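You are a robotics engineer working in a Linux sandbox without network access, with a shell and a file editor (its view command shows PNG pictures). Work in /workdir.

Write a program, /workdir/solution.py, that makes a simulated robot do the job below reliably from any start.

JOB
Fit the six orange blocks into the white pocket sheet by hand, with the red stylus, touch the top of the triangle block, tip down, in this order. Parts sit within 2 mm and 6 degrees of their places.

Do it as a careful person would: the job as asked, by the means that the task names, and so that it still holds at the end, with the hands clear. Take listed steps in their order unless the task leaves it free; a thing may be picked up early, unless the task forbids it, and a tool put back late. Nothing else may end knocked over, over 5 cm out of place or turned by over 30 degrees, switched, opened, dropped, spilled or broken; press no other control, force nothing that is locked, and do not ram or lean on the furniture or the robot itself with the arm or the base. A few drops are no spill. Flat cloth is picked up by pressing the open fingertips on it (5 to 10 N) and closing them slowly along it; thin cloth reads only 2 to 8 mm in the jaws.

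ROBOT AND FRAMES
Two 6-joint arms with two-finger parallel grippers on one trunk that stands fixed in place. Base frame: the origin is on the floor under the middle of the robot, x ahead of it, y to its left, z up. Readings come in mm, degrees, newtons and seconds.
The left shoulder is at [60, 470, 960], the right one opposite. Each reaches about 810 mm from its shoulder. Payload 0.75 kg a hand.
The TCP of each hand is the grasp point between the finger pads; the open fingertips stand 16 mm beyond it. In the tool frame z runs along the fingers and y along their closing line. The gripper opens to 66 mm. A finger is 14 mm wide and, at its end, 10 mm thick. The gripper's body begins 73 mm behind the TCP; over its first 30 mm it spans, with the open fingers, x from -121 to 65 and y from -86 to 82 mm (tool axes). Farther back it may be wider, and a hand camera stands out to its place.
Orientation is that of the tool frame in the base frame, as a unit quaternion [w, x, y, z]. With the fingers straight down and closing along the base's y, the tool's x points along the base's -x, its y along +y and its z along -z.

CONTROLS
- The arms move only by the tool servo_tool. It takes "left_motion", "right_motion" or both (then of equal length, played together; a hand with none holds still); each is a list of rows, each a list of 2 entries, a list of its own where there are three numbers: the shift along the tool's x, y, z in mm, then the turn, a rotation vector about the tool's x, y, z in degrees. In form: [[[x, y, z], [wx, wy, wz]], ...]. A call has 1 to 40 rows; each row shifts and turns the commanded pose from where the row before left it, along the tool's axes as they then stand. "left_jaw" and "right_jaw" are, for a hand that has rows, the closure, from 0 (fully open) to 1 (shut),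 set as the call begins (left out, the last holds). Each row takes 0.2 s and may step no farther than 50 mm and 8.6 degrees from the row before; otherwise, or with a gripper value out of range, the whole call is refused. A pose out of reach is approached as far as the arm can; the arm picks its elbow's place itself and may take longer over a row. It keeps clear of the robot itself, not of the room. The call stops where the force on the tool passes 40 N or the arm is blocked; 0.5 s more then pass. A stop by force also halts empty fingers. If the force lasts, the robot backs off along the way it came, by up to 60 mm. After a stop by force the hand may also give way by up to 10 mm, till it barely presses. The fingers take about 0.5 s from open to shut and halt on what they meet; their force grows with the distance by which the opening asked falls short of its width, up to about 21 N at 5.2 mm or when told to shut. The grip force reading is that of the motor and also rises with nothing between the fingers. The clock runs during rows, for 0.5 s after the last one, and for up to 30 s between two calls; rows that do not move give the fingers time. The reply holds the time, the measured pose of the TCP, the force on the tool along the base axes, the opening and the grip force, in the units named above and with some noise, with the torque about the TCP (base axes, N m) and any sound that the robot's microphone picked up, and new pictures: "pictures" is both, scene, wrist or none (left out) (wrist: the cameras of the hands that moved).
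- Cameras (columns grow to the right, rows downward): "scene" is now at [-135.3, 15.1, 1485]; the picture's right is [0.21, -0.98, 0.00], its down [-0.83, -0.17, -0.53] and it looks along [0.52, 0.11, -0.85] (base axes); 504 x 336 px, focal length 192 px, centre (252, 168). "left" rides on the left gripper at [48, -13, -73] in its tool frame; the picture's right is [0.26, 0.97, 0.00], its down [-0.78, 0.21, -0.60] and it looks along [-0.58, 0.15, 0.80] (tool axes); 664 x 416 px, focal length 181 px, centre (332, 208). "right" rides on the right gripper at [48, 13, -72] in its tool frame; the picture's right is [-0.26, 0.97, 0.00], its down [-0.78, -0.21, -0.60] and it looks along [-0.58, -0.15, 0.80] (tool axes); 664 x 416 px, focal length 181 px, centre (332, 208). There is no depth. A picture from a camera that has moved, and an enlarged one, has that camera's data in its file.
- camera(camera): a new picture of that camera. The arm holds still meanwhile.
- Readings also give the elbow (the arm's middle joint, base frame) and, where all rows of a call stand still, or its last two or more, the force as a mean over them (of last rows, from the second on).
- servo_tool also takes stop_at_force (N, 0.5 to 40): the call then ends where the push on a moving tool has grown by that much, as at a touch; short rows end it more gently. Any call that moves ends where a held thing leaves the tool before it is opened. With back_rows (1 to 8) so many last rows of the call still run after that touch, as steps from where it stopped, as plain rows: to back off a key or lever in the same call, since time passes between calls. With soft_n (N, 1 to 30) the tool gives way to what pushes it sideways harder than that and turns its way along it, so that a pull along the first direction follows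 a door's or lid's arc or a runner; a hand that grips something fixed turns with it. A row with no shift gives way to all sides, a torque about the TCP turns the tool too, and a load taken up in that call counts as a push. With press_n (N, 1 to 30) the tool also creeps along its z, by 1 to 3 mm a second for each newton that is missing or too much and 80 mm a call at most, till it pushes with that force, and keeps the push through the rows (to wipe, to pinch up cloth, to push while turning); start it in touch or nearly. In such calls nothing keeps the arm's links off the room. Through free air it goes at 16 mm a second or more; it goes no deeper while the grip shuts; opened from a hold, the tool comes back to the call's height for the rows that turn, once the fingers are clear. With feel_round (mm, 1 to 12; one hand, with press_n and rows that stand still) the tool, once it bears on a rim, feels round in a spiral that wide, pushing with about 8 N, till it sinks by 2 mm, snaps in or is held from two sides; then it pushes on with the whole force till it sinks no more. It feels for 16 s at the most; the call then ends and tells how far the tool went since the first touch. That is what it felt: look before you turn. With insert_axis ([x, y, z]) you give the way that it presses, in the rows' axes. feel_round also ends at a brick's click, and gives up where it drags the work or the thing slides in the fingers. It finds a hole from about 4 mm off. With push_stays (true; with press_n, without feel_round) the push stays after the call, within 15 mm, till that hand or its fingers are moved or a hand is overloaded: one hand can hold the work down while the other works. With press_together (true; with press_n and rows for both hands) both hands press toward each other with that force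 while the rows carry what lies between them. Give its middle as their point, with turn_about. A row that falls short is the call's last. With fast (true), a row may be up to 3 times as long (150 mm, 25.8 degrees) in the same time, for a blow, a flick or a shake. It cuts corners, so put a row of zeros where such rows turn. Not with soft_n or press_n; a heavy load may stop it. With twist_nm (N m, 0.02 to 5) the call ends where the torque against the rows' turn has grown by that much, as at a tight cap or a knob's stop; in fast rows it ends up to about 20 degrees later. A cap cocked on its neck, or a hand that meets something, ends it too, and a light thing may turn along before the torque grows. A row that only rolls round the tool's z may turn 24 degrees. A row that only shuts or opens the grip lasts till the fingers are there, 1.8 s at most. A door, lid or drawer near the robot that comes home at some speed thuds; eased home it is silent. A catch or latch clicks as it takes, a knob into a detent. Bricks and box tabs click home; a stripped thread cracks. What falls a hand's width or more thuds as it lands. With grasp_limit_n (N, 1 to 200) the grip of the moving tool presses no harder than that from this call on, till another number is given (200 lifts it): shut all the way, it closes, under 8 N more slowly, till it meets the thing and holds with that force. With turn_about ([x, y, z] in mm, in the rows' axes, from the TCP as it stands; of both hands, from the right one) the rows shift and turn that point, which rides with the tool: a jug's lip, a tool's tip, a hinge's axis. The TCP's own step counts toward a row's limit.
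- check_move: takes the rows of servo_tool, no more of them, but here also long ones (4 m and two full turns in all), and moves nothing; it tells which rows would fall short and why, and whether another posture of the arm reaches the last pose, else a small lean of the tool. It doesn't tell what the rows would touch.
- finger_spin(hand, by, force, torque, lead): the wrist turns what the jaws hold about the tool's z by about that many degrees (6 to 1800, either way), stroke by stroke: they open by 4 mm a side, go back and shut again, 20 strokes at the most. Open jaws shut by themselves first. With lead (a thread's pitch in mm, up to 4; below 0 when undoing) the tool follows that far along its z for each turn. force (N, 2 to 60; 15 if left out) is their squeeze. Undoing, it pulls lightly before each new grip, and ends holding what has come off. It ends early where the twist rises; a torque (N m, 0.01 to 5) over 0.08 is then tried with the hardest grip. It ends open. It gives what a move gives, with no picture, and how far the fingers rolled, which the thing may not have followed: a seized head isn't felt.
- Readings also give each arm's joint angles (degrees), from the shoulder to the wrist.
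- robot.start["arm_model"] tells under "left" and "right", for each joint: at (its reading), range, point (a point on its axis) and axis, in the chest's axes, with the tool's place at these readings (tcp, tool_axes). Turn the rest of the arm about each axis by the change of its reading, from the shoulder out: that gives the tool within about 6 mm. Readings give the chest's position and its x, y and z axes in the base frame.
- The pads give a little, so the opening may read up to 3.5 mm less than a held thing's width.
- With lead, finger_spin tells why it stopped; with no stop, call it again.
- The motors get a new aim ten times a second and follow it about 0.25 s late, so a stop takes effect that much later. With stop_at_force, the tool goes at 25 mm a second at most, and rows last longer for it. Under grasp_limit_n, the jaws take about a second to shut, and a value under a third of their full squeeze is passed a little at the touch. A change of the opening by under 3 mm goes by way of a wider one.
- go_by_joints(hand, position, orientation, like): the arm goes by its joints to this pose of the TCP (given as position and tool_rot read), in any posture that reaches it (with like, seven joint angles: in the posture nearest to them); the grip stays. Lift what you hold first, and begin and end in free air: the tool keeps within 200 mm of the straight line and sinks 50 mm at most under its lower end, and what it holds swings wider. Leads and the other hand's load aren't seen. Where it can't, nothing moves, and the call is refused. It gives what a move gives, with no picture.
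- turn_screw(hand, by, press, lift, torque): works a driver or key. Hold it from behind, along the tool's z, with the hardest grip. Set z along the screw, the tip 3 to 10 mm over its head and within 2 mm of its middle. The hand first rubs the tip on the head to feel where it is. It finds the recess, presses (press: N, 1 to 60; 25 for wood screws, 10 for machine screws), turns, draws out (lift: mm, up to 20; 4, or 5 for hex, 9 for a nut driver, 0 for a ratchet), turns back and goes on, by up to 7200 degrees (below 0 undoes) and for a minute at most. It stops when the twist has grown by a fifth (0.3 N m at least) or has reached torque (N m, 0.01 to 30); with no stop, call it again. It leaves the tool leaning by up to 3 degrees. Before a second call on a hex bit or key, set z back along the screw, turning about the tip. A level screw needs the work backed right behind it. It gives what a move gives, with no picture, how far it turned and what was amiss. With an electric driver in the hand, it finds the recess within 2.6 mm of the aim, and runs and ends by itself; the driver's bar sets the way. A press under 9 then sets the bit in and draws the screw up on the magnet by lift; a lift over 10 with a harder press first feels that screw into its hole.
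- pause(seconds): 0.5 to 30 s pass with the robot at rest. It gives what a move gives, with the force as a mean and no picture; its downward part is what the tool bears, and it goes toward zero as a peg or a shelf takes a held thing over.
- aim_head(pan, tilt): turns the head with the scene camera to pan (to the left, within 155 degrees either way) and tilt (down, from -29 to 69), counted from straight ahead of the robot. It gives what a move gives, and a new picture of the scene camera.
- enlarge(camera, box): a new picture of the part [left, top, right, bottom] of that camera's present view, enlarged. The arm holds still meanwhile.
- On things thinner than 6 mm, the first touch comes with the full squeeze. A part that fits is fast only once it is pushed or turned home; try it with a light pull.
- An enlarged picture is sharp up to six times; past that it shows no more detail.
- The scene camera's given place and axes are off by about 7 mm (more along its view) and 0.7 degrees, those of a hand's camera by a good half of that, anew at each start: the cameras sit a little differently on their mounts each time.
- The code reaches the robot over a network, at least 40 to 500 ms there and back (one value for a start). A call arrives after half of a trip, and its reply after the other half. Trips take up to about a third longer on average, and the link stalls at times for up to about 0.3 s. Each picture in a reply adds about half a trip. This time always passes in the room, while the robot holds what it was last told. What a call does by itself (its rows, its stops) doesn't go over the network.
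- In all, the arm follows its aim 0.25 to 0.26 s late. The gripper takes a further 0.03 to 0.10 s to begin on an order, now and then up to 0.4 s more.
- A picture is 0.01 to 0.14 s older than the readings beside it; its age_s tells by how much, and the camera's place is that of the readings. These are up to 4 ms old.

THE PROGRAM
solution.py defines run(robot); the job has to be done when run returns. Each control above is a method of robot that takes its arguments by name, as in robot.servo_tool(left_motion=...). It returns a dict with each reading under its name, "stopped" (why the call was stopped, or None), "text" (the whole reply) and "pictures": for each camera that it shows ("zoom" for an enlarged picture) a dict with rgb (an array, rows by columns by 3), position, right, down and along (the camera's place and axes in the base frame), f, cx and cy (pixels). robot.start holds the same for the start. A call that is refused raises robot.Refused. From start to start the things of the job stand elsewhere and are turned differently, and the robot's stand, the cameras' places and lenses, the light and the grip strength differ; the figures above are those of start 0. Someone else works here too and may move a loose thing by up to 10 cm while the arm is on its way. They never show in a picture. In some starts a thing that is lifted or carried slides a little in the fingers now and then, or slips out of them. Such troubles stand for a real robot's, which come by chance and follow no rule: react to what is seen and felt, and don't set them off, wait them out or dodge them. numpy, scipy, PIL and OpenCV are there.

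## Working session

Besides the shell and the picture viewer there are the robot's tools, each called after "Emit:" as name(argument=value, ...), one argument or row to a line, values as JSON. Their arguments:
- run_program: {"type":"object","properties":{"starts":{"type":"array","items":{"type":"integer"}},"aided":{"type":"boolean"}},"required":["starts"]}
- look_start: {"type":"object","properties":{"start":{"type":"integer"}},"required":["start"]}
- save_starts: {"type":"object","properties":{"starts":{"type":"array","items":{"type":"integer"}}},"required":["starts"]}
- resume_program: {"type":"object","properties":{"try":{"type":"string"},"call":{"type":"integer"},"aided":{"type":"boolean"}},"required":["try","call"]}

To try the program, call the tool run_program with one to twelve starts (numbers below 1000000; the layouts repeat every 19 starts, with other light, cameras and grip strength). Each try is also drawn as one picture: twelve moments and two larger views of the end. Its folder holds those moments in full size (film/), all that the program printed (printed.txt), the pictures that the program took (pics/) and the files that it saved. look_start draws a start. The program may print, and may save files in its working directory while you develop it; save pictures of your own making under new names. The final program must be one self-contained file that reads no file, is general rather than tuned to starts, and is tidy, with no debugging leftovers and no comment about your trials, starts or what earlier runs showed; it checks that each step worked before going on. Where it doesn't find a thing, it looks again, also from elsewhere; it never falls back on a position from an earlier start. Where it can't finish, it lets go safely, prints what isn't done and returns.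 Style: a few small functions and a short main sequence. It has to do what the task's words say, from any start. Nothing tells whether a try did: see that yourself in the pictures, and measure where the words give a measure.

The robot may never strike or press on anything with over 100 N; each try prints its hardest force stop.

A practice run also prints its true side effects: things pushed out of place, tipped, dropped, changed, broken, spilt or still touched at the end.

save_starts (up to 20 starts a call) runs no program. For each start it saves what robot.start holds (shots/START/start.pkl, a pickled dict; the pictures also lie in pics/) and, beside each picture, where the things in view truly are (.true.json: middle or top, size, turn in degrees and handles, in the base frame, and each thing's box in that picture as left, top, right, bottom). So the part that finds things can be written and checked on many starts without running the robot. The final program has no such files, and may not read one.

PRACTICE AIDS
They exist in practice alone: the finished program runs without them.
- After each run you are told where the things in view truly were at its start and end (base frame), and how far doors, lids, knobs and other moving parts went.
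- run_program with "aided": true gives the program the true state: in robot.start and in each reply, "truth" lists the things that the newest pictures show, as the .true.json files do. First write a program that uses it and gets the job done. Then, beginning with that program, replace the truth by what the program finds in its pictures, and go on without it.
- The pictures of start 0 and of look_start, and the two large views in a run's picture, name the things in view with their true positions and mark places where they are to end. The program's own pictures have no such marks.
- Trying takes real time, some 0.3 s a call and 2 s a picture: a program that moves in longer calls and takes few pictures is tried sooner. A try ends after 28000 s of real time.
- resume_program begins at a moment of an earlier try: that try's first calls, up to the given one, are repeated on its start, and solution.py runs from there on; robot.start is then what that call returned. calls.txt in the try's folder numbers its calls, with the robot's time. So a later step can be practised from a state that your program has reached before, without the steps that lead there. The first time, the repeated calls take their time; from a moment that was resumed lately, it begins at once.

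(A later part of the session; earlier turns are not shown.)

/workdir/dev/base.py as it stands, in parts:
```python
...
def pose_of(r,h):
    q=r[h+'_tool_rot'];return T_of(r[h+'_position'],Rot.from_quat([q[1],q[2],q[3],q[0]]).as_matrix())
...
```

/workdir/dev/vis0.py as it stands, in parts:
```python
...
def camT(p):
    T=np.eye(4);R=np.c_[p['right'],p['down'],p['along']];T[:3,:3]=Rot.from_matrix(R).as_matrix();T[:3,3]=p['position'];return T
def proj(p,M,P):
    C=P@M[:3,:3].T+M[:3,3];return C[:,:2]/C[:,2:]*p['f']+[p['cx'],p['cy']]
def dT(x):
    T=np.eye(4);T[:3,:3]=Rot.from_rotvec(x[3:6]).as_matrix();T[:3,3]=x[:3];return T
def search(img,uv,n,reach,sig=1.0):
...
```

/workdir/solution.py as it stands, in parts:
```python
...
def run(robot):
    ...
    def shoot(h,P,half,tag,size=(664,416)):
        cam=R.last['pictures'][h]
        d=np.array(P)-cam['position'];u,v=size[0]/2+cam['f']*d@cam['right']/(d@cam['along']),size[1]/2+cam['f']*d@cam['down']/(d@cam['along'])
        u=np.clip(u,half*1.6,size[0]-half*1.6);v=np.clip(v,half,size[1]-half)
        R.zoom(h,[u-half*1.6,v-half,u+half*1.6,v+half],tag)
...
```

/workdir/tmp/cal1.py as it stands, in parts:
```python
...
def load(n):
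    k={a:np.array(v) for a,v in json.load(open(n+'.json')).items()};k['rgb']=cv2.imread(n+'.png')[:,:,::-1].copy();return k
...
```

View /workdir/tmp/a.png

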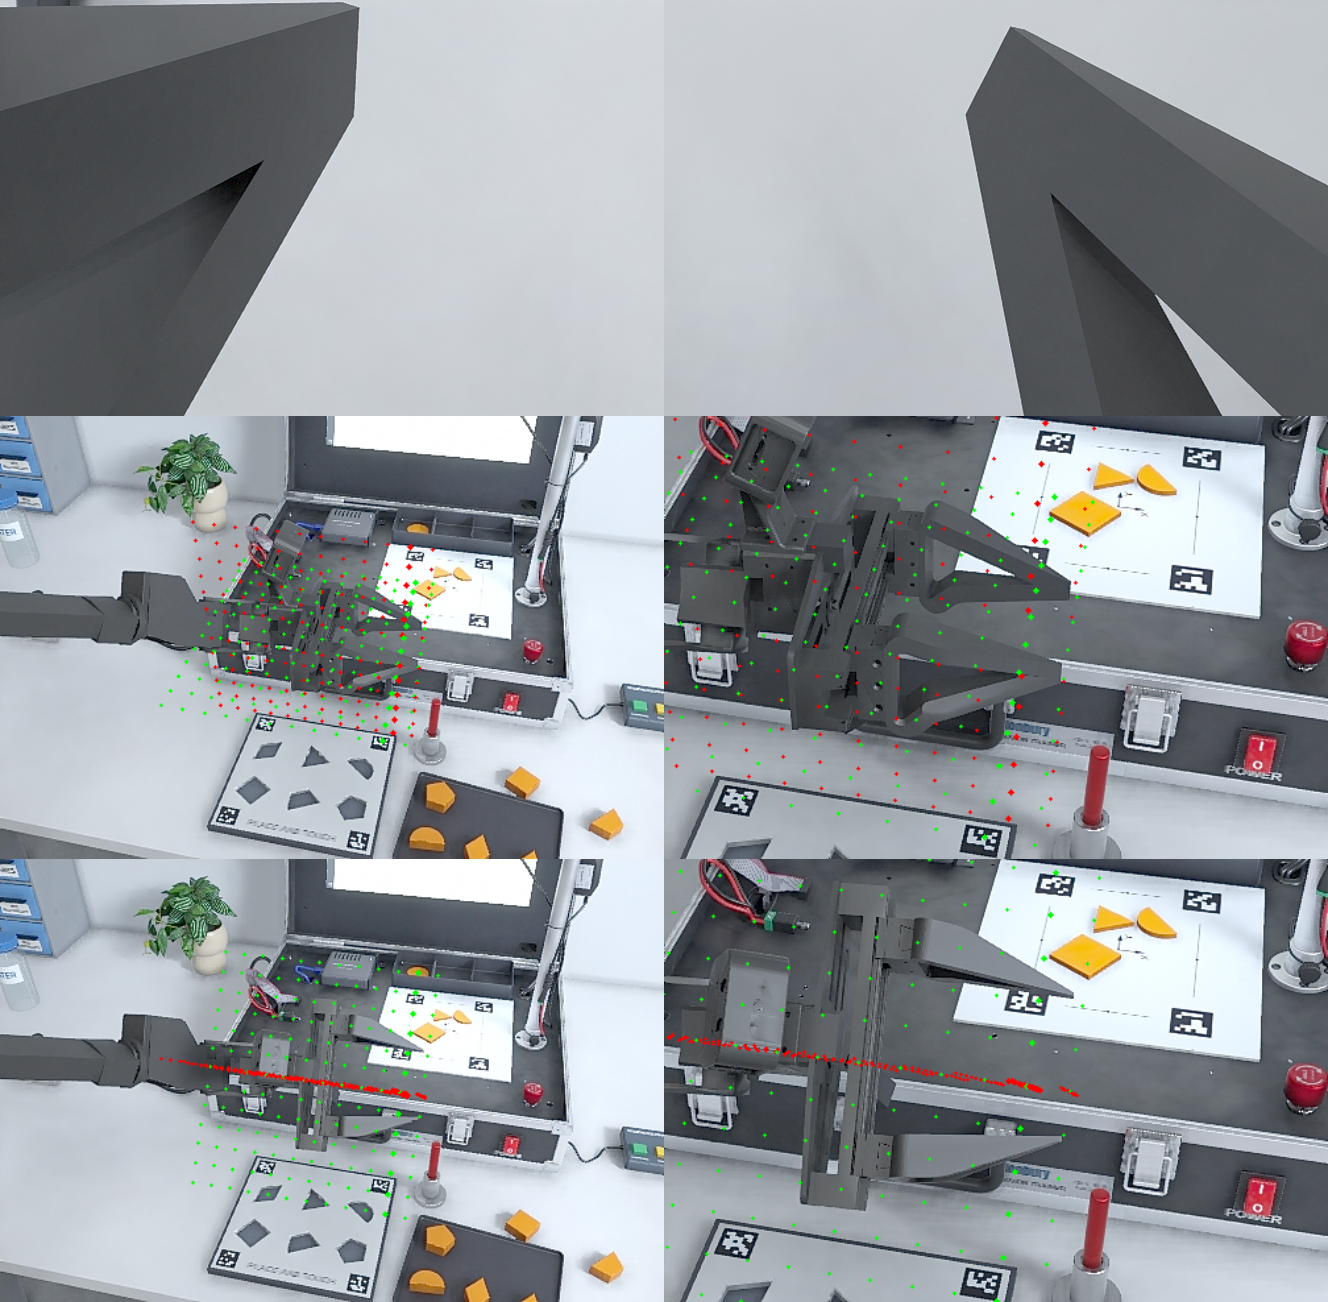

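```bash
cd /workdir; cat > tmp/an6.py <<'EOF'
import sys; sys.path.insert(0,'/workdir/dev')
from base import *
from vis0 import *
from scipy.optimize import least_squares
np.set_printoptions(precision=2,suppress=True,linewidth=200)
def model(g,gap):
    w,e,t,k,m,k2=g;A=[];B=[]
    for s in(-1,1):
        y=gap/2+e
        for a,b,n in(([-w-k*30,y,-14],[-w,y,16],14),([-w,y,16],[w,y,16],8),([w,y+t,16],[w+k2*25,y+t+m*25,-9],14)):
            a=np.array(a)*[1,s,1];b=np.array(b)*[1,s,1];q=a+((np.arange(n)+1)/(n+1))[:,None]*(b-a)
            A.append(q);B.append(q-s*(b-a)*.01)
    return np.vstack(A),np.vstack(B)
def meas(p,M,g,gap,reach):
    A,B=model(g,gap);uv=proj(p,M,A);t=proj(p,M,B)-uv;t/=np.linalg.norm(t,axis=1)[:,None];n=np.c_[-t[:,1],t[:,0]]
    o,s=search(p['rgb'].mean(2),uv,n,reach);return s>8,uv+o[:,None]*n,n
if __name__=='__main__':
  L=pickle.load(open('runs/006_start0/log.pkl','rb'))['log']
  V=[(e['r']['pictures']['zoom'],e['last']) for e in L if e['tag']=='tip']+[(e['r']['pictures']['left'],e['r']) for e in L if e['tag']=='jaw']
  M0=np.linalg.inv(camT(V[-1][0]))@pose_of(V[-1][1],'left');print(np.linalg.inv(M0))
  g=np.array([7,0,1,.28,.33,.28]);x=np.zeros(6)
  for reach in(14,10,6,3,2,1,1):
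    obs=[meas(p,M0@dT(x),g,r['left_finger_gap'],reach*p['f']/181) for p,r in V]
    def res(y):
        return np.concatenate([(((proj(p,M0@dT(y[6:]),model(y[:6],r['left_finger_gap'])[0])-o[1])*o[2]).sum(1))[o[0]] for (p,r),o in zip(V,obs)]+[y[9:]/.007,(y[5]-y[3])*np.ones(1)*100])
    o=least_squares(res,np.r_[g,x],loss='soft_l1',f_scale=.5,x_scale='jac');g,x=o.x[:6],o.x[6:]
    print(g,x[:3],np.degrees(x[3:]),np.median(abs(o.fun)),len(o.fun))
  ims=[]
  for p,r in V[:2]+V[8:10]:
    im=p['rgb'].copy()
    for u in proj(p,M0@dT(x),model(g,r['left_finger_gap'])[0]):cv2.circle(im,tuple(np.int32(u)),2,(255,0,0),-1)
    ims.append(im)
  cv2.imwrite('tmp/a.png',np.vstack([np.hstack(ims[:2]),np.hstack(ims[2:])])[:,:,::-1])
  # all starts
  for h in('left','right'):
    X=[]
    for s in range(19):
        d=pickle.load(open(f'shots/{s}/start.pkl','rb'));p=d['pictures'][h];M0=np.linalg.inv(camT(p))@pose_of(d,h);x=np.zeros(6)
        for reach in(14,10,6,3,2,1.5):
            k,t,n=meas(p,M0@dT(x),g,66,reach);A=model(g,66)[0]
            o=least_squares(lambda y:np.r_[((proj(p,M0@dT(y),A)-t)*n).sum(1)[k],y[3:]/.004,y[:3]/8],x,loss='cauchy',f_scale=reach/4,x_scale='jac');x=o.x
        X.append(np.r_[x[:3],np.degrees(x[3:]),(abs(o.fun[:-6])<.5).sum()])
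    X=np.array(X);print(h,X[:,[0,1,2,6]].T.round(1),'\nmean',X[X[:,6]>35].mean(0),X[X[:,6]>35].std(0))
EOF
python3 tmp/an6.py
```

```text
[[  0.26  -0.78  -0.58  48.65]
 [  0.97   0.21   0.15 -12.06]
 [  0.    -0.6    0.8  -72.16]
 [  0.     0.     0.     1.  ]]
[5.17 1.14 7.36 0.31 0.34 0.19] [ 6.15 -0.71 -0.79] [ 4.17  0.06 -0.15] 0.8282009227953155 455
[4.9  1.08 2.54 0.16 0.29 0.16] [ 7.75 -3.31  6.69] [-3.58 -5.33 -0.39] 0.7124914294121538 537
[5.36 0.7  0.28 0.12 0.43 0.2 ] [ 6.54 -2.21  6.18] [-1.4  -0.24 -0.24] 0.6010076413284885 584
[ 5.35  0.64 -0.14  0.16  0.41  0.19] [ 7.02 -2.01  5.82] [-0.81 -1.06  0.04] 0.49660125651282827 630
[5.19 0.52 0.92 0.15 0.4  0.19] [ 7.  -2.   5.3] [-0.59 -0.83  0.02] 0.4053186649018343 636
[5.11 0.31 1.34 0.14 0.42 0.2 ] [ 7.16 -1.97  4.62] [-0.34 -0.37  0.11] 0.3213008083639608 591
[5.06 0.16 1.71 0.13 0.43 0.19] [ 7.35 -1.91  4.07] [-0.13 -0.41  0.19] 0.30869579467658137 578
left [[ 7.  -3.9 -7.3  1.1  3.3  0.3  2.2 -0.9  3.5  7.2 -0.4 -4.7  3.6 -3.7  5.4  6.8  3.7  6.7  4.3]
 [-2.1  2.   3.1  0.3  0.7 -2.5 -1.4  2.  -3.2 -1.3 -3.  -1.4  4.5 -4.5 -5.3  1.1  3.9  1.3  0.1]
 [ 4.9 10.8 25.6 -1.3  2.9  2.5  2.9  3.6 -9.4  1.1  4.9  6.4  8.8 -0.6  3.9 -2.2 -4.2  1.1 -1.3]
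 [51.  41.  33.  44.  59.  43.  47.  62.  46.  30.  59.  64.  36.  64.  40.  55.  26.  47.  57. ]] 
mean [ 1.92 -0.7   2.37 -1.32 -0.06 -0.21 50.94] [3.74 2.58 4.62 1.47 0.18 1.01 8.86]
right [[  5.3  -2.1   0.6   2.8  -5.6  -0.3   2.2   2.5  -1.8   2.3  -0.1   0.8  -2.6  -1.5   6.2   5.7   5.4   2.3   0.1]
 [  2.    2.8  -0.4   0.3  -3.9  -1.4   0.3   8.1  -1.    0.4   3.8  -1.4  -1.6  -2.9   2.6   1.6  -0.9  -3.    0.8]
 [  1.3   6.8   3.1  -6.9  23.9   2.3   7.5 -12.6  -0.6   6.9  -0.6   5.8  11.4   5.9  -2.1   0.1   0.6  -4.2   1. ]
 [ 53.   48.   62.   52.   22.   57.   45.   28.   42.   41.   43.   36.   45.   53.   47.   40.   60.   36.   55. ]] 
mean [ 1.49  0.12  2.24  1.6  -0.05  0.39 47.94] [2.78 1.91 4.53 1.21 0.16 0.62 7.73]
```

View /workdir/tmp/a.png

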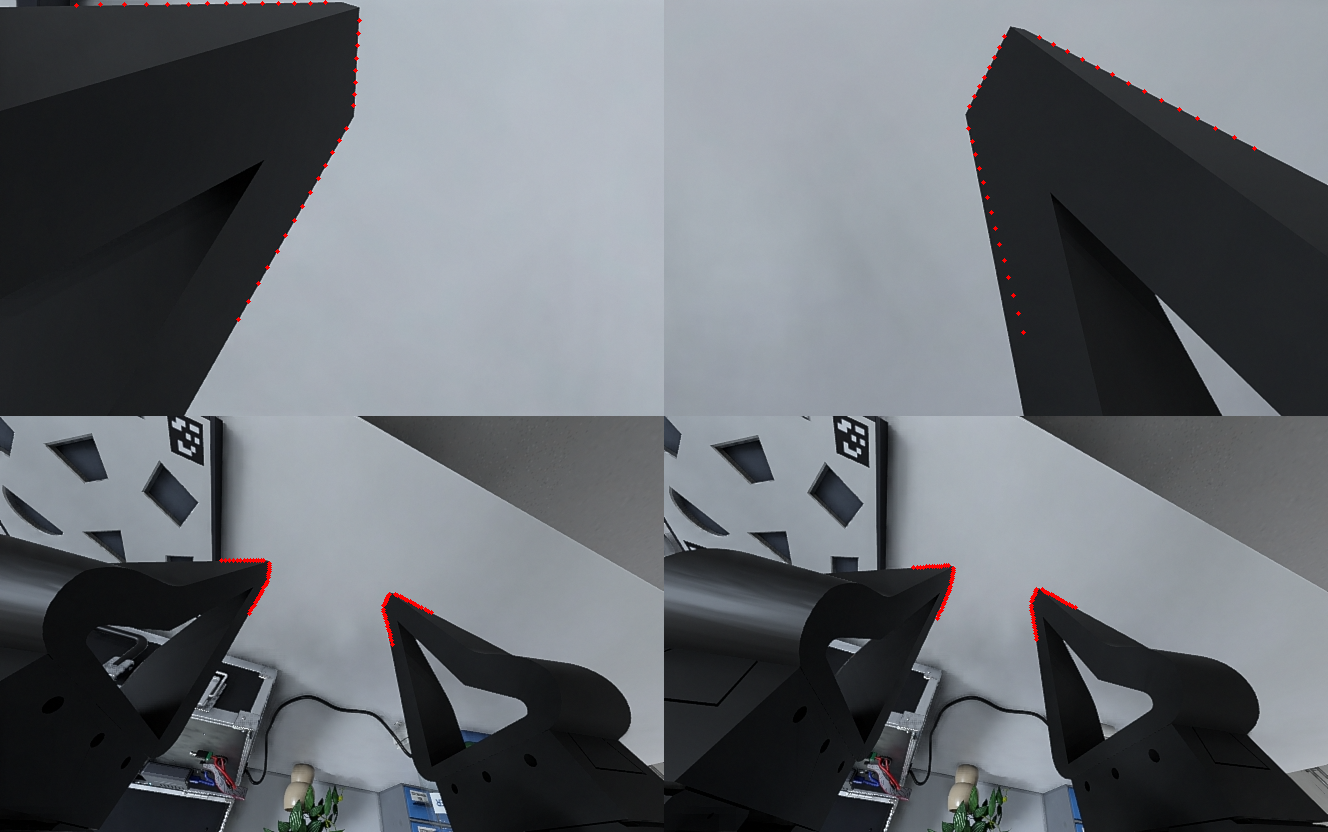

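```bash
cd /workdir; python3 - <<'EOF'
s=open('tmp/an6.py').read()
s=s.replace("w,e,t,k,m,k2=g","w,e,t,k,m,k2,j=g").replace("[-w-k*30,y,-14]","[-w-k*30,y+j*30,-14]")
s=s.replace("g=np.array([7,0,1,.28,.33,.28])","g=np.array([5,0,1.5,.2,.4,.2,.05])").replace("y[6:]),model(y[:6]","y[7:]),model(y[:7]").replace("[y[9:]/.007,(y[5]-y[3])*np.ones(1)*100]","[y[10:]/.003,(y[5]-y[3])*np.ones(1)*1]").replace("o.x[:6],o.x[6:]","o.x[:7],o.x[7:]").replace("x=np.zeros(6)\n  for reach in(14,10,6,3,2,1,1)","x=np.r_[7,-2,4,0,0,0.]\n  for reach in(6,3,2,1,1,1)")
s=s.replace("y[3:]/.004","y[3:]/.001")
open('tmp/an6.py','w').write(s)
EOF
python3 tmp/an6.py
```

```text
[[  0.26  -0.78  -0.58  48.65]
 [  0.97   0.21   0.15 -12.06]
 [  0.    -0.6    0.8  -72.16]
 [  0.     0.     0.     1.  ]]
[4.99 0.05 1.74 0.34 0.46 0.19 0.09] [ 7.38 -1.86  3.69] [0.05 0.   0.12] 0.22768646026152645 602
[4.93 0.05 2.23 0.36 0.44 0.2  0.1 ] [ 7.33 -1.85  3.68] [0.05 0.   0.14] 0.25006253057280836 637
[4.94 0.05 2.23 0.36 0.43 0.2  0.1 ] [ 7.33 -1.85  3.7 ] [ 0.05 -0.    0.18] 0.255484499380801 652
[4.95 0.05 2.2  0.36 0.43 0.2  0.1 ] [ 7.35 -1.85  3.7 ] [ 0.06 -0.    0.2 ] 0.2564176616336815 662
[4.95 0.05 2.2  0.36 0.43 0.2  0.1 ] [ 7.35 -1.85  3.7 ] [ 0.06 -0.    0.2 ] 0.25641538845682593 662
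[4.95 0.05 2.2  0.36 0.43 0.2  0.1 ] [ 7.35 -1.85  3.7 ] [ 0.06 -0.    0.2 ] 0.25665225746255943 662
left [[  7.4  -3.5  -8.2   0.9   3.8   0.6   2.3  -0.5   3.5   7.2  -0.1  -4.4   7.3  -3.5   6.3   6.9   0.3   6.8   4.9]
 [ -1.7   2.8   3.   -0.1   1.7  -2.   -1.1   2.9  -3.2  -1.1  -2.2  -0.6   1.   -3.9  -5.    1.2   0.7   1.4   1.2]
 [  3.2   9.7  25.2  -1.3   1.6   1.1   2.3   2.6  -9.7   0.9   4.1   5.6  -3.9  -1.4   1.1  -2.5 -11.    0.8  -2.8]
 [ 53.   35.   31.   49.   66.   43.   56.   61.   49.   43.   55.   64.   49.   63.   49.   66.   17.   62.   59. ]] 
mean [ 3.09 -0.73  0.1   0.   -0.    0.01 55.44] [3.8  2.14 3.57 0.   0.   0.34 7.59]
right [[ 5.5 -2.   1.1  2.8  4.4  0.4  3.1  9.1 -1.7  4.4  0.1  1.  -2.8 -1.4  6.4  5.8  5.9  2.6  0.4]
 [ 1.8  2.6 -1.6  0.3  4.8 -2.5 -0.8  3.8 -1.1  1.9  3.4 -1.8 -2.4 -3.1  2.4  1.4 -2.3 -3.5  0.2]
 [ 0.6  5.8  1.8 -7.3 -2.4  0.3  5.3 -6.9 -1.1  0.4 -1.2  3.1 10.1  5.5 -3.  -0.5 -0.7 -6.6 -0.1]
 [56.  46.  65.  64.  47.  54.  44.  66.  51.  60.  51.  44.  43.  62.  51.  45.  64.  47.  56. ]] 
mean [ 2.37  0.18  0.16 -0.   -0.   -0.12 53.47] [3.21 2.46 4.41 0.   0.   0.27 7.81]
```

```bash
cd /workdir
cat > dev/p1_geometry.py <<'EOF'
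"""Fit six blocks into the pocket sheet, then touch the triangle block with the stylus.

Lengths are in mm and angles in radians. A pose is a 4 x 4 matrix. Things are found by
fitting their outlines to the pictures; the sheet also serves to calibrate each arm.
"""
import itertools
from collections import namedtuple

import cv2
import numpy as np
from numpy.linalg import inv, norm
from scipy.ndimage import gaussian_filter1d, map_coordinates
from scipy.spatial.transform import Rotation

DEG = np.pi / 180


class Trouble(Exception):
    """A step did not work."""


# ---------------------------------------------------------------- geometry

def frame(shift=(0, 0, 0), turn=(0, 0, 0)):
    pose = np.eye(4)
    pose[:3, :3] = cv2.Rodrigues(np.array(turn, float))[0]
    pose[:3, 3] = shift
    return pose


def flat(x, y, z, yaw=0.0):
    return frame((x, y, z), (0, 0, yaw))


def step(six):
    return frame(six[:3], six[3:])


def twist(pose):
    return np.r_[pose[:3, 3], Rotation.from_matrix(pose[:3, :3]).as_rotvec()]


def carry(pose, points):
    return np.asarray(points, float) @ pose[:3, :3].T + pose[:3, 3]


def raised(pose, height):
    return flat(0, 0, height) @ pose


def heading(pose):
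    return np.arctan2(pose[1, 0], pose[0, 0])


def lean(pose):
    return np.arccos(min(1.0, pose[2, 2]))


def levelled(pose):
    return flat(*pose[:3, 3], heading(pose))


def spread(x, y, z, roll, pitch, yaw):
    """Covariance of a pose, from its deviations in mm and degrees."""
    return np.diag(np.square([x, y, z, roll * DEG, pitch * DEG, yaw * DEG]))


def arc(radius, count, first=0.0, last=None):
    angles = np.linspace(first, last or first + 2 * np.pi, count, endpoint=bool(last))
    return radius * np.c_[np.cos(angles), np.sin(angles)]


def rectangle(width, depth):
    return np.array([[-1, -1], [1, -1], [1, 1], [-1, 1]]) * [width / 2, depth / 2]


def at_height(outline, z):
    return np.c_[outline, np.full(len(outline), float(z))]


def normals(outline):
    sides = np.roll(outline, -1, 0) - outline
    return sides[:, ::-1] * [1, -1] / norm(sides, axis=1)[:, None]


def grown(outline, by):
    after = normals(outline)
    before = np.roll(after, 1, 0)
    return outline + by * (after + before) / (1 + (after * before).sum(1))[:, None]


def outside(outline, points):
    """How far points lie outside a convex outline (below 0 inside)."""
    out = normals(outline)
    return (points[:, :2] @ out.T - (outline * out).sum(1)).max(1)


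def along(starts, ends, pitch):
    """Evenly spaced points on segments, with the segments' directions."""
    lengths = norm(ends - starts, axis=1)
    counts = np.round(lengths / pitch).astype(int)
    index = np.repeat(np.arange(len(counts)), counts)
    share = (np.arange(len(index)) - (np.cumsum(counts) - counts)[index] + 0.5) / counts[index]
    sides = (ends - starts)[index]
    return starts[index] + share[:, None] * sides, sides / lengths[index, None]


def around(ring, pitch):
    return along(ring, np.roll(ring, -1, 0), pitch)


# ---------------------------------------------------------------- the things

# A block: its outline, its pocket in the sheet, its symmetry, and the lines to grip it along.
Shape = namedtuple("Shape", "outline pocket folds grips")
SHAPES = {
    "square": Shape(rectangle(34, 34), flat(-70, -36, 0, -33 * DEG), 4, (0, 90)),
    "diamond": Shape(arc(1, 4) * [25, 15.5], flat(-70, 36, 0, 52 * DEG), 2, (58.2, 121.8)),
    "trapezoid": Shape(np.array([[-22, -12.5], [22, -12.5], [12, 12.5], [-12, 12.5]]),
                       flat(0, -36, 0, 28 * DEG), 1, (90,)),
    "semicircle": Shape(arc(22, 17, 0, np.pi) - [0, 9.5], flat(70, 36, 0, -38 * DEG), 1, (90,)),
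    "pentagon": Shape(arc(21, 5, np.pi / 2), flat(70, -36, 0, 92 * DEG), 5, (18, 54, 90, 126, 162)),
    "triangle": Shape(arc(23.5, 3, np.pi / 2), flat(0, 36, 0, 24 * DEG), 3, (30, 90, 150)),
}
BLOCK_HEIGHT, BEVEL = 18.0, 0.6
SHEET, SHEET_WHITE, SHEET_HEIGHT = rectangle(220, 210), rectangle(211.8, 201.8), 12.0
MARKERS = [rectangle(25.8, 25.8) + corner for corner in rectangle(176, 168)]
POCKET_DEPTH, POCKET_PLAY, CHAMFER = 6.0, 0.5, 1.05
TRAY, TRAY_FLOOR, TRAY_RIM = rectangle(200, 150), 4.0, 9.0
STYLUS_RADIUS, STYLUS_LENGTH = 6.5, 100.0
STAND_RADIUS, STAND_FLOOR, STAND_HEIGHT = 24.0, 8.0, 45.0
USUAL_TABLE_HEIGHT = 750.0
FINGER_TIP = np.array([3.5, 0.0, 16.0])


def block_corners(name, sunk=0.0):
    """Corners of the part of a block that stands above the given height."""
    outline = SHAPES[name].outline
    inner = grown(outline, -BEVEL)
    return np.vstack([at_height(inner, sunk), at_height(outline, sunk + BEVEL),
                      at_height(outline, BLOCK_HEIGHT - BEVEL), at_height(inner, BLOCK_HEIGHT)])


def finger_corners(gap, side):
    """Corners of a wedge-shaped finger, in the tool frame."""
    slices = [(16, (-1.5, 8.5), (0, 2.2)), (-39, (-22, 33), (5, 27)), (-69, (-16, 24), (5, 30))]
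    return np.array([(x, side * (gap / 2 + y), z) for z, xs, ys in slices for x in xs for y in ys])
EOF
cat > dev/p2_vision.py <<'EOF'


# ---------------------------------------------------------------- vision
# A model maps a thing's pose in the camera to points on its edges and the edges' directions.
# Edges run counter-clockwise round what is darker (or, for coloured things, round the colour).

def solid(corners, pitch=2.0):
    def model(seen):
        points = carry(seen, corners)
        hull = cv2.convexHull(np.float32(points[:, :2] / points[:, 2:] * 1000),
                              clockwise=True, returnPoints=False).ravel()
        return around(corners[hull], pitch)
    return model


def sheet_model(seen, pitch=2.5):
    """The markers, the frame, and the near rims of the pockets, which hide their walls."""
    eye = inv(seen)[:3, 3]
    parts = [around(at_height(outline, 0), pitch) for outline in MARKERS + [SHEET_WHITE[::-1]]]
    for shape in SHAPES.values():
        wall = carry(shape.pocket, at_height(grown(shape.outline, POCKET_PLAY), 0))
        points, ways = around(wall, 1.6 * pitch)
        out = np.cross(ways, [0, 0, 1])
        slope = ((eye - points) * out).sum(1) / eye[2]
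        points = points + CHAMFER * np.where(slope[:, None] > 1, out, [0, 0, -1])
        parts.append((points[slope > 0], ways[slope > 0]))
    return tuple(np.vstack(part) for part in zip(*parts))


def sheet_sketch(seen):
    """All dark outlines of the sheet, for a rough search."""
    pockets = [carry(shape.pocket, at_height(shape.outline, 0)) for shape in SHAPES.values()]
    parts = [around(ring, 3) for ring in pockets + [at_height(m, 0) for m in MARKERS]]
    parts.append(around(at_height(SHEET_WHITE[::-1], 0), 8))
    return tuple(np.vstack(part) for part in zip(*parts))


def tray_model(seen):
    return solid(np.vstack([at_height(TRAY, 0), at_height(TRAY, TRAY_RIM)]), 5)(seen)


def fingers_model(gap):
    """The outlines of the two fingertips, in a frame between the tips."""
    starts = np.array([[-15.8, 3, -30], [-5, 0, 0], [5, 2.2, 0]]) + [0, gap / 2, 0]
    ends = np.array([[-5, 0, 0], [5, 0, 0], [10, 13, -25]]) + [0, gap / 2, 0]
    mirror = [1, -1, 1]
    edges = along(np.vstack([ends, starts * mirror]), np.vstack([starts, ends * mirror]), 1.2)
    return lambda seen: edges


class View:
    """A picture, as three maps: lightness, and the absence of orange and of red."""

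    def __init__(self, picture):
        rgb = picture["rgb"].astype(np.float32)
        grey = rgb.mean(2)
        pale = (np.ptp(rgb, axis=2) < 0.3 * grey) & (grey > 60) & (rgb.max(2) < 250)
        white = np.median(rgb[pale], 0) if pale.sum() > 500 else np.ones(3, np.float32)
        red, green, blue = np.moveaxis(rgb * white.mean() / white, 2, 0)
        self.light = 130 * np.log(grey + 60)
        self.orange = -np.minimum(red - blue, 3 * np.minimum(green - blue, red - green)).clip(0)
        self.red = -(red - 1.9 * np.maximum(green, blue)).clip(0)
        self.hidden = np.zeros(grey.shape, np.uint8)
        self.size = np.array(grey.shape[::-1])
        self.lens = np.array([[picture["f"], 0, picture["cx"] - 0.5],
                              [0, picture["f"], picture["cy"] - 0.5], [0, 0, 1]])
        axes = np.c_[picture["right"], picture["down"], picture["along"]]
        self.pose = frame(picture["position"], Rotation.from_matrix(axes).as_rotvec())

    def pixels(self, seen, points):
        rays = carry(seen, points) @ self.lens.T
        return rays[:, :2] / np.maximum(rays[:, 2:], 1.0)

    def on_plane(self, pixels, height):
        rays = np.c_[pixels, np.ones(len(pixels))] @ inv(self.lens).T @ self.pose[:3, :3].T
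        eye = self.pose[:3, 3]
        return eye + rays * (height - eye[2]) / np.minimum(rays[:, 2:], -1e-3)

    def cover(self, seen, corners, margin):
        """A mask of the pixels that a convex solid covers."""
        mask = np.zeros_like(self.hidden)
        hull = cv2.convexHull(np.int32(self.pixels(seen, corners).clip(-9000, 9000)))
        cv2.fillConvexPoly(mask, hull, 1)
        cv2.polylines(mask, [hull], True, 1, int(2 * margin + 1))
        return mask

    def shows(self, pixels, hidden, border=3):
        inside = ((pixels > border) & (pixels < self.size - 1 - border)).all(1)
        column, row = np.round(pixels).clip(0, self.size - 1).astype(int).T
        return inside & (hidden[row, column] == 0)


def scan(view, image, model, guesses, span, cell):
    """Slide each guess about in its own plane; give (contrast, pose) of each, the best first."""
    results = []
    for seen in guesses:
        points, ways = model(seen)
        eye = inv(seen)[:3, 3]
        out = np.cross(points - eye, ways)
        out *= -1.3 * cell / norm(out, axis=1)[:, None]
        probes = np.vstack([points + out, points - out])
        probes = (eye + (probes - eye) * eye[2] / (eye[2] - probes[:, 2:]))[:, :2] / cell
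        low = np.floor(probes.min(0))
        column, row = np.round(probes - low).astype(int).T
        kernel = np.zeros((row.max() + 1, column.max() + 1), np.float32)
        np.add.at(kernel, (row, column), np.repeat([1, -1], len(points)) / len(points))
        cells = int(span / cell)
        grid = np.array([[cell, 0, (low[0] - cells) * cell], [0, cell, (low[1] - cells) * cell], [0, 0, 1]])
        plan = cv2.warpPerspective(image, view.lens @ seen[:3, [0, 1, 3]] @ grid,
                                   (kernel.shape[1] + 2 * cells, kernel.shape[0] + 2 * cells),
                                   flags=cv2.INTER_LINEAR | cv2.WARP_INVERSE_MAP)
        _, score, _, best = cv2.minMaxLoc(cv2.matchTemplate(plan, kernel, cv2.TM_CCORR))
        results.append((score, seen @ flat(*(np.array(best) - cells) * cell, 0)))
    return sorted(results, key=lambda result: -result[0])


def relief(view, width):
    """Lightness relative to the surroundings, between -1 and 1, and 0 where hidden."""
    clear = np.float32(view.hidden == 0)
    near = cv2.GaussianBlur(view.light * clear, (0, 0), width)
    near /= cv2.GaussianBlur(clear, (0, 0), width) + 1e-3
    return np.tanh((view.light - near) / 25) * clear


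def nearest_edges(image, pixels, across, reach):
    """Offset and strength of the steepest rise of the image along each line."""
    offsets = np.arange(-reach - 2, reach + 2.01, 0.5)
    lines = pixels[:, None] + offsets[:, None] * across[:, None]
    values = map_coordinates(image, [lines[..., 1], lines[..., 0]], order=1, mode="nearest")
    rise = 2 * gaussian_filter1d(values, 1.8, axis=1, order=1, mode="nearest")
    peak = rise[:, 4:-4].argmax(1) + 4
    before, top, after = (rise[np.arange(len(peak)), peak + k] for k in (-1, 0, 1))
    offset = offsets[peak] + 0.25 * (before - after) / np.minimum(before - 2 * top + after, -1e-6)
    return offset, np.where((top >= before) & (top >= after), top, 0)


# A fit: the pose in the camera, its covariance, and the share and number of edge points met.
Fit = namedtuple("Fit", "seen cov share count")


def fit(view, image, model, expected, cov, start=None, reach=5.0, hidden=None):
    """Move a pose, expected with the given covariance, till the model meets the image's edges."""
    hidden = view.hidden if hidden is None else hidden
    seen = expected if start is None else start
    prior = inv(cov)
    for radius in np.geomspace(max(reach, 2.0), 2.0, 5):
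        points, ways = model(seen)
        pixels = view.pixels(seen, points)
        keep = view.shows(pixels, hidden)
        if keep.sum() < 8:
            return Fit(expected, cov, 0.0, 0)
        points, pixels = points[keep], pixels[keep]
        across = (view.pixels(seen, points + 0.01 * ways[keep]) - pixels)[:, ::-1] * [-1, 1]
        across /= norm(across, axis=1)[:, None] + 1e-12
        offset, strength = nearest_edges(image, pixels, across, radius)
        goal, found = (pixels * across).sum(1) + offset, strength > 6
        for _ in range(3):
            miss = (view.pixels(seen, points) * across).sum(1) - goal
            x, y, z = carry(seen, points).T
            pull = np.c_[across, -(across[:, 0] * x + across[:, 1] * y) / z] @ seen[:3, :3]
            pull *= view.lens[0, 0] / z[:, None]
            slopes = np.c_[pull, np.cross(points, pull)]
            weighted = slopes.T * found / (1 + (3 * miss / radius) ** 2) ** 2
            information = weighted @ slopes + prior
            change = weighted @ miss + prior @ twist(inv(expected) @ seen)
            seen = seen @ step(-np.linalg.solve(information, change))
    met = found & (abs(miss) < 0.9)
    return Fit(seen, inv(information), met.mean(), met.sum())
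EOF
cat > tmp/t1.py <<'EOF'
import pickle,time,json
exec(open('dev/p1_geometry.py').read()+open('dev/p2_vision.py').read())
np.set_printoptions(precision=2,suppress=True,linewidth=200)
def truth(s):
    T={}
    for c in ['scene','left','right']:
        for t in json.load(open(f'shots/{s}/pics/000_{c}.true.json'))['things']:T[t['name']]=t
    return T
for s in range(19):
    d=pickle.load(open(f'shots/{s}/start.pkl','rb'));v=View(d['pictures']['scene']);T=truth(s);t0=time.time()
    G=[inv(v.pose)@flat(420,0,762,a*DEG) for a in range(0,360,6)]
    r=scan(v,relief(v,4),sheet_sketch,G,400,3.5)
    S=v.pose@r[0][1]
    far=[x[0] for x in r if norm((v.pose@x[1])[:2,3]-S[:2,3])>30 or abs(np.sin((heading(v.pose@x[1])-heading(S))/2))>.2][:1]
    G=[inv(v.pose)@flat(420,-100,750,a*DEG) for a in range(0,180,4)]
    r2=scan(v,relief(v,4),tray_model,G,300,3.5);Y=v.pose@r2[0][1]
    print(s,'%.2f'%r[0][0],np.round(far,2),S[:2,3]-T['pocket sheet']['centre'][:2],round(heading(S)/DEG),'tray %.2f'%r2[0][0],Y[:2,3]-T.get('block tray',{'centre':[0,0]})['centre'][:2],round(heading(Y)/DEG),'%.1fs'%(time.time()-t0))
EOF
python3 tmp/t1.py
```

```text
0 0.36 [0.35] [ -73.5 -286. ] 180 tray 0.72 [-51.52  17.91] 88 0.9s
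1 0.35 [0.34] [ -32.44 -219.37] -174 tray 0.76 [-81.16  26.41] 88 0.8s
2 0.34 [0.33] [ -7.  -42.5] 180 tray 0.80 [ -3.26 204.16] 88 0.8s
3 0.37 [0.33] [ 293.71 -196.07] -36 tray 0.64 [  5.55 208.52] 92 0.8s
4 0.38 [0.36] [ -36.88 -264.08] -174 tray 0.87 [ 48. 297.] 0 0.8s
5 0.37 [0.37] [ -89.95 -199.05] -6 tray 0.80 [139.15   9.47] 88 1.1s
6 0.36 [0.34] [ -65.95 -205.09] 174 tray 0.80 [227.33 -26.55] 92 0.9s
7 0.46 [0.43] [ -72.5 -205.5] 180 tray 0.80 [  0.07 205.55] 88 0.9s
8 0.42 [0.4] [ -56.5 -203. ] 180 tray 0.82 [   0.51 -200.71] 92 0.8s
9 0.35 [0.33] [ -47.83 -219.29] -168 tray 0.83 [-38.   61.5] 0 0.8s
10 0.35 [0.34] [  -5.  -204.5] 180 tray 0.90 [302.29 -60.87] 88 0.9s
11 0.36 [0.33] [ -45.5 -218.5] 0 tray 0.74 [ 14.45 193.77] 88 0.9s
12 0.34 [0.33] [ 117.45 -172.14] -42 tray 0.75 [-16.64 235.45] 92 0.7s
13 0.43 [0.4] [ -50.5 -208. ] 0 tray 0.80 [-29.38 204.46] 92 0.7s
14 0.37 [0.36] [ -38.11 -184.31] 114 tray 0.75 [ 11.52 209.82] 88 0.8s
15 0.37 [0.34] [ -42. -202.] 180 tray 0.78 [  9. 209.] 0 0.7s
16 0.34 [0.34] [ -60.69 -271.56] 6 tray 0.87 [-23.5 195.5] 0 0.7s
17 0.31 [0.29] [84.48 17.1 ] -174 tray 0.84 [-39.   47.5] 0 0.7s
18 0.34 [0.34] [-29.   13.5] 180 tray 0.77 [ -63.5 -182.5] 0 0.9s
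```

```bash
cd /workdir; sed -i 's/out \*= -1.3 \* cell/out *= 1.3 * cell/' dev/p2_vision.py; python3 tmp/t1.py
```

```text
0 1.06 [0.71] [ -3.5 -13. ] -90 tray 1.64 [ -4.05 -11.13] 84 0.8s
1 1.12 [0.72] [-3.5 -2.5] -90 tray 1.57 [-0.9   0.98] 84 0.8s
2 1.04 [0.66] [-7. -4.] -90 tray 1.56 [-6.85  1.16] 88 0.8s
3 0.90 [0.59] [1. 2.] -90 tray 1.32 [1.9  7.72] 88 0.8s
4 1.15 [0.77] [19.5 17. ] -90 tray 1.68 [18.94 15.96] 88 0.8s
5 0.99 [0.61] [-17.5   2. ] -90 tray 1.48 [-15.12   4.35] 88 1.2s
6 0.96 [0.61] [-10.5  -8.5] -90 tray 1.45 [-7.76 -0.25] 88 0.8s
7 1.08 [0.67] [-9.5  1. ] -90 tray 1.55 [-7.67  6.37] 92 0.8s
8 1.04 [0.7] [-0.5  7. ] -90 tray 1.40 [0.43 2.41] 92 0.8s
9 1.12 [0.78] [-0.  9.] -90 tray 1.48 [0.98 8.63] 88 0.8s
10 1.10 [0.71] [16.   5.5] -90 tray 1.69 [321.2  -78.94] 92 0.8s
11 1.05 [0.69] [ 7.  -8.5] -90 tray 1.56 [ 7.37 -9.11] 88 0.8s
12 0.89 [0.58] [-24.5  -9.5] -90 tray 1.26 [-22.33  -2.9 ] 92 0.7s
13 1.10 [0.73] [ 9.  -1.5] -90 tray 1.64 [ 9.3  -0.81] 92 0.7s
14 1.20 [0.79] [ 7. 11.] -90 tray 1.63 [7.05 8.04] 92 0.8s
15 1.10 [0.77] [-3.5  8. ] -90 tray 1.67 [-2.57  5.22] 88 0.8s
16 0.97 [0.59] [-8.5 -6. ] -90 tray 1.36 [-7.24 -0.74] 88 1.1s
17 0.95 [0.6] [-1. -5.] -90 tray 1.52 [ 2.96 -2.8 ] 92 0.8s
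18 0.93 [0.62] [-29.   -7.5] -90 tray 1.38 [-26.73  -5.19] 88 0.8s
```

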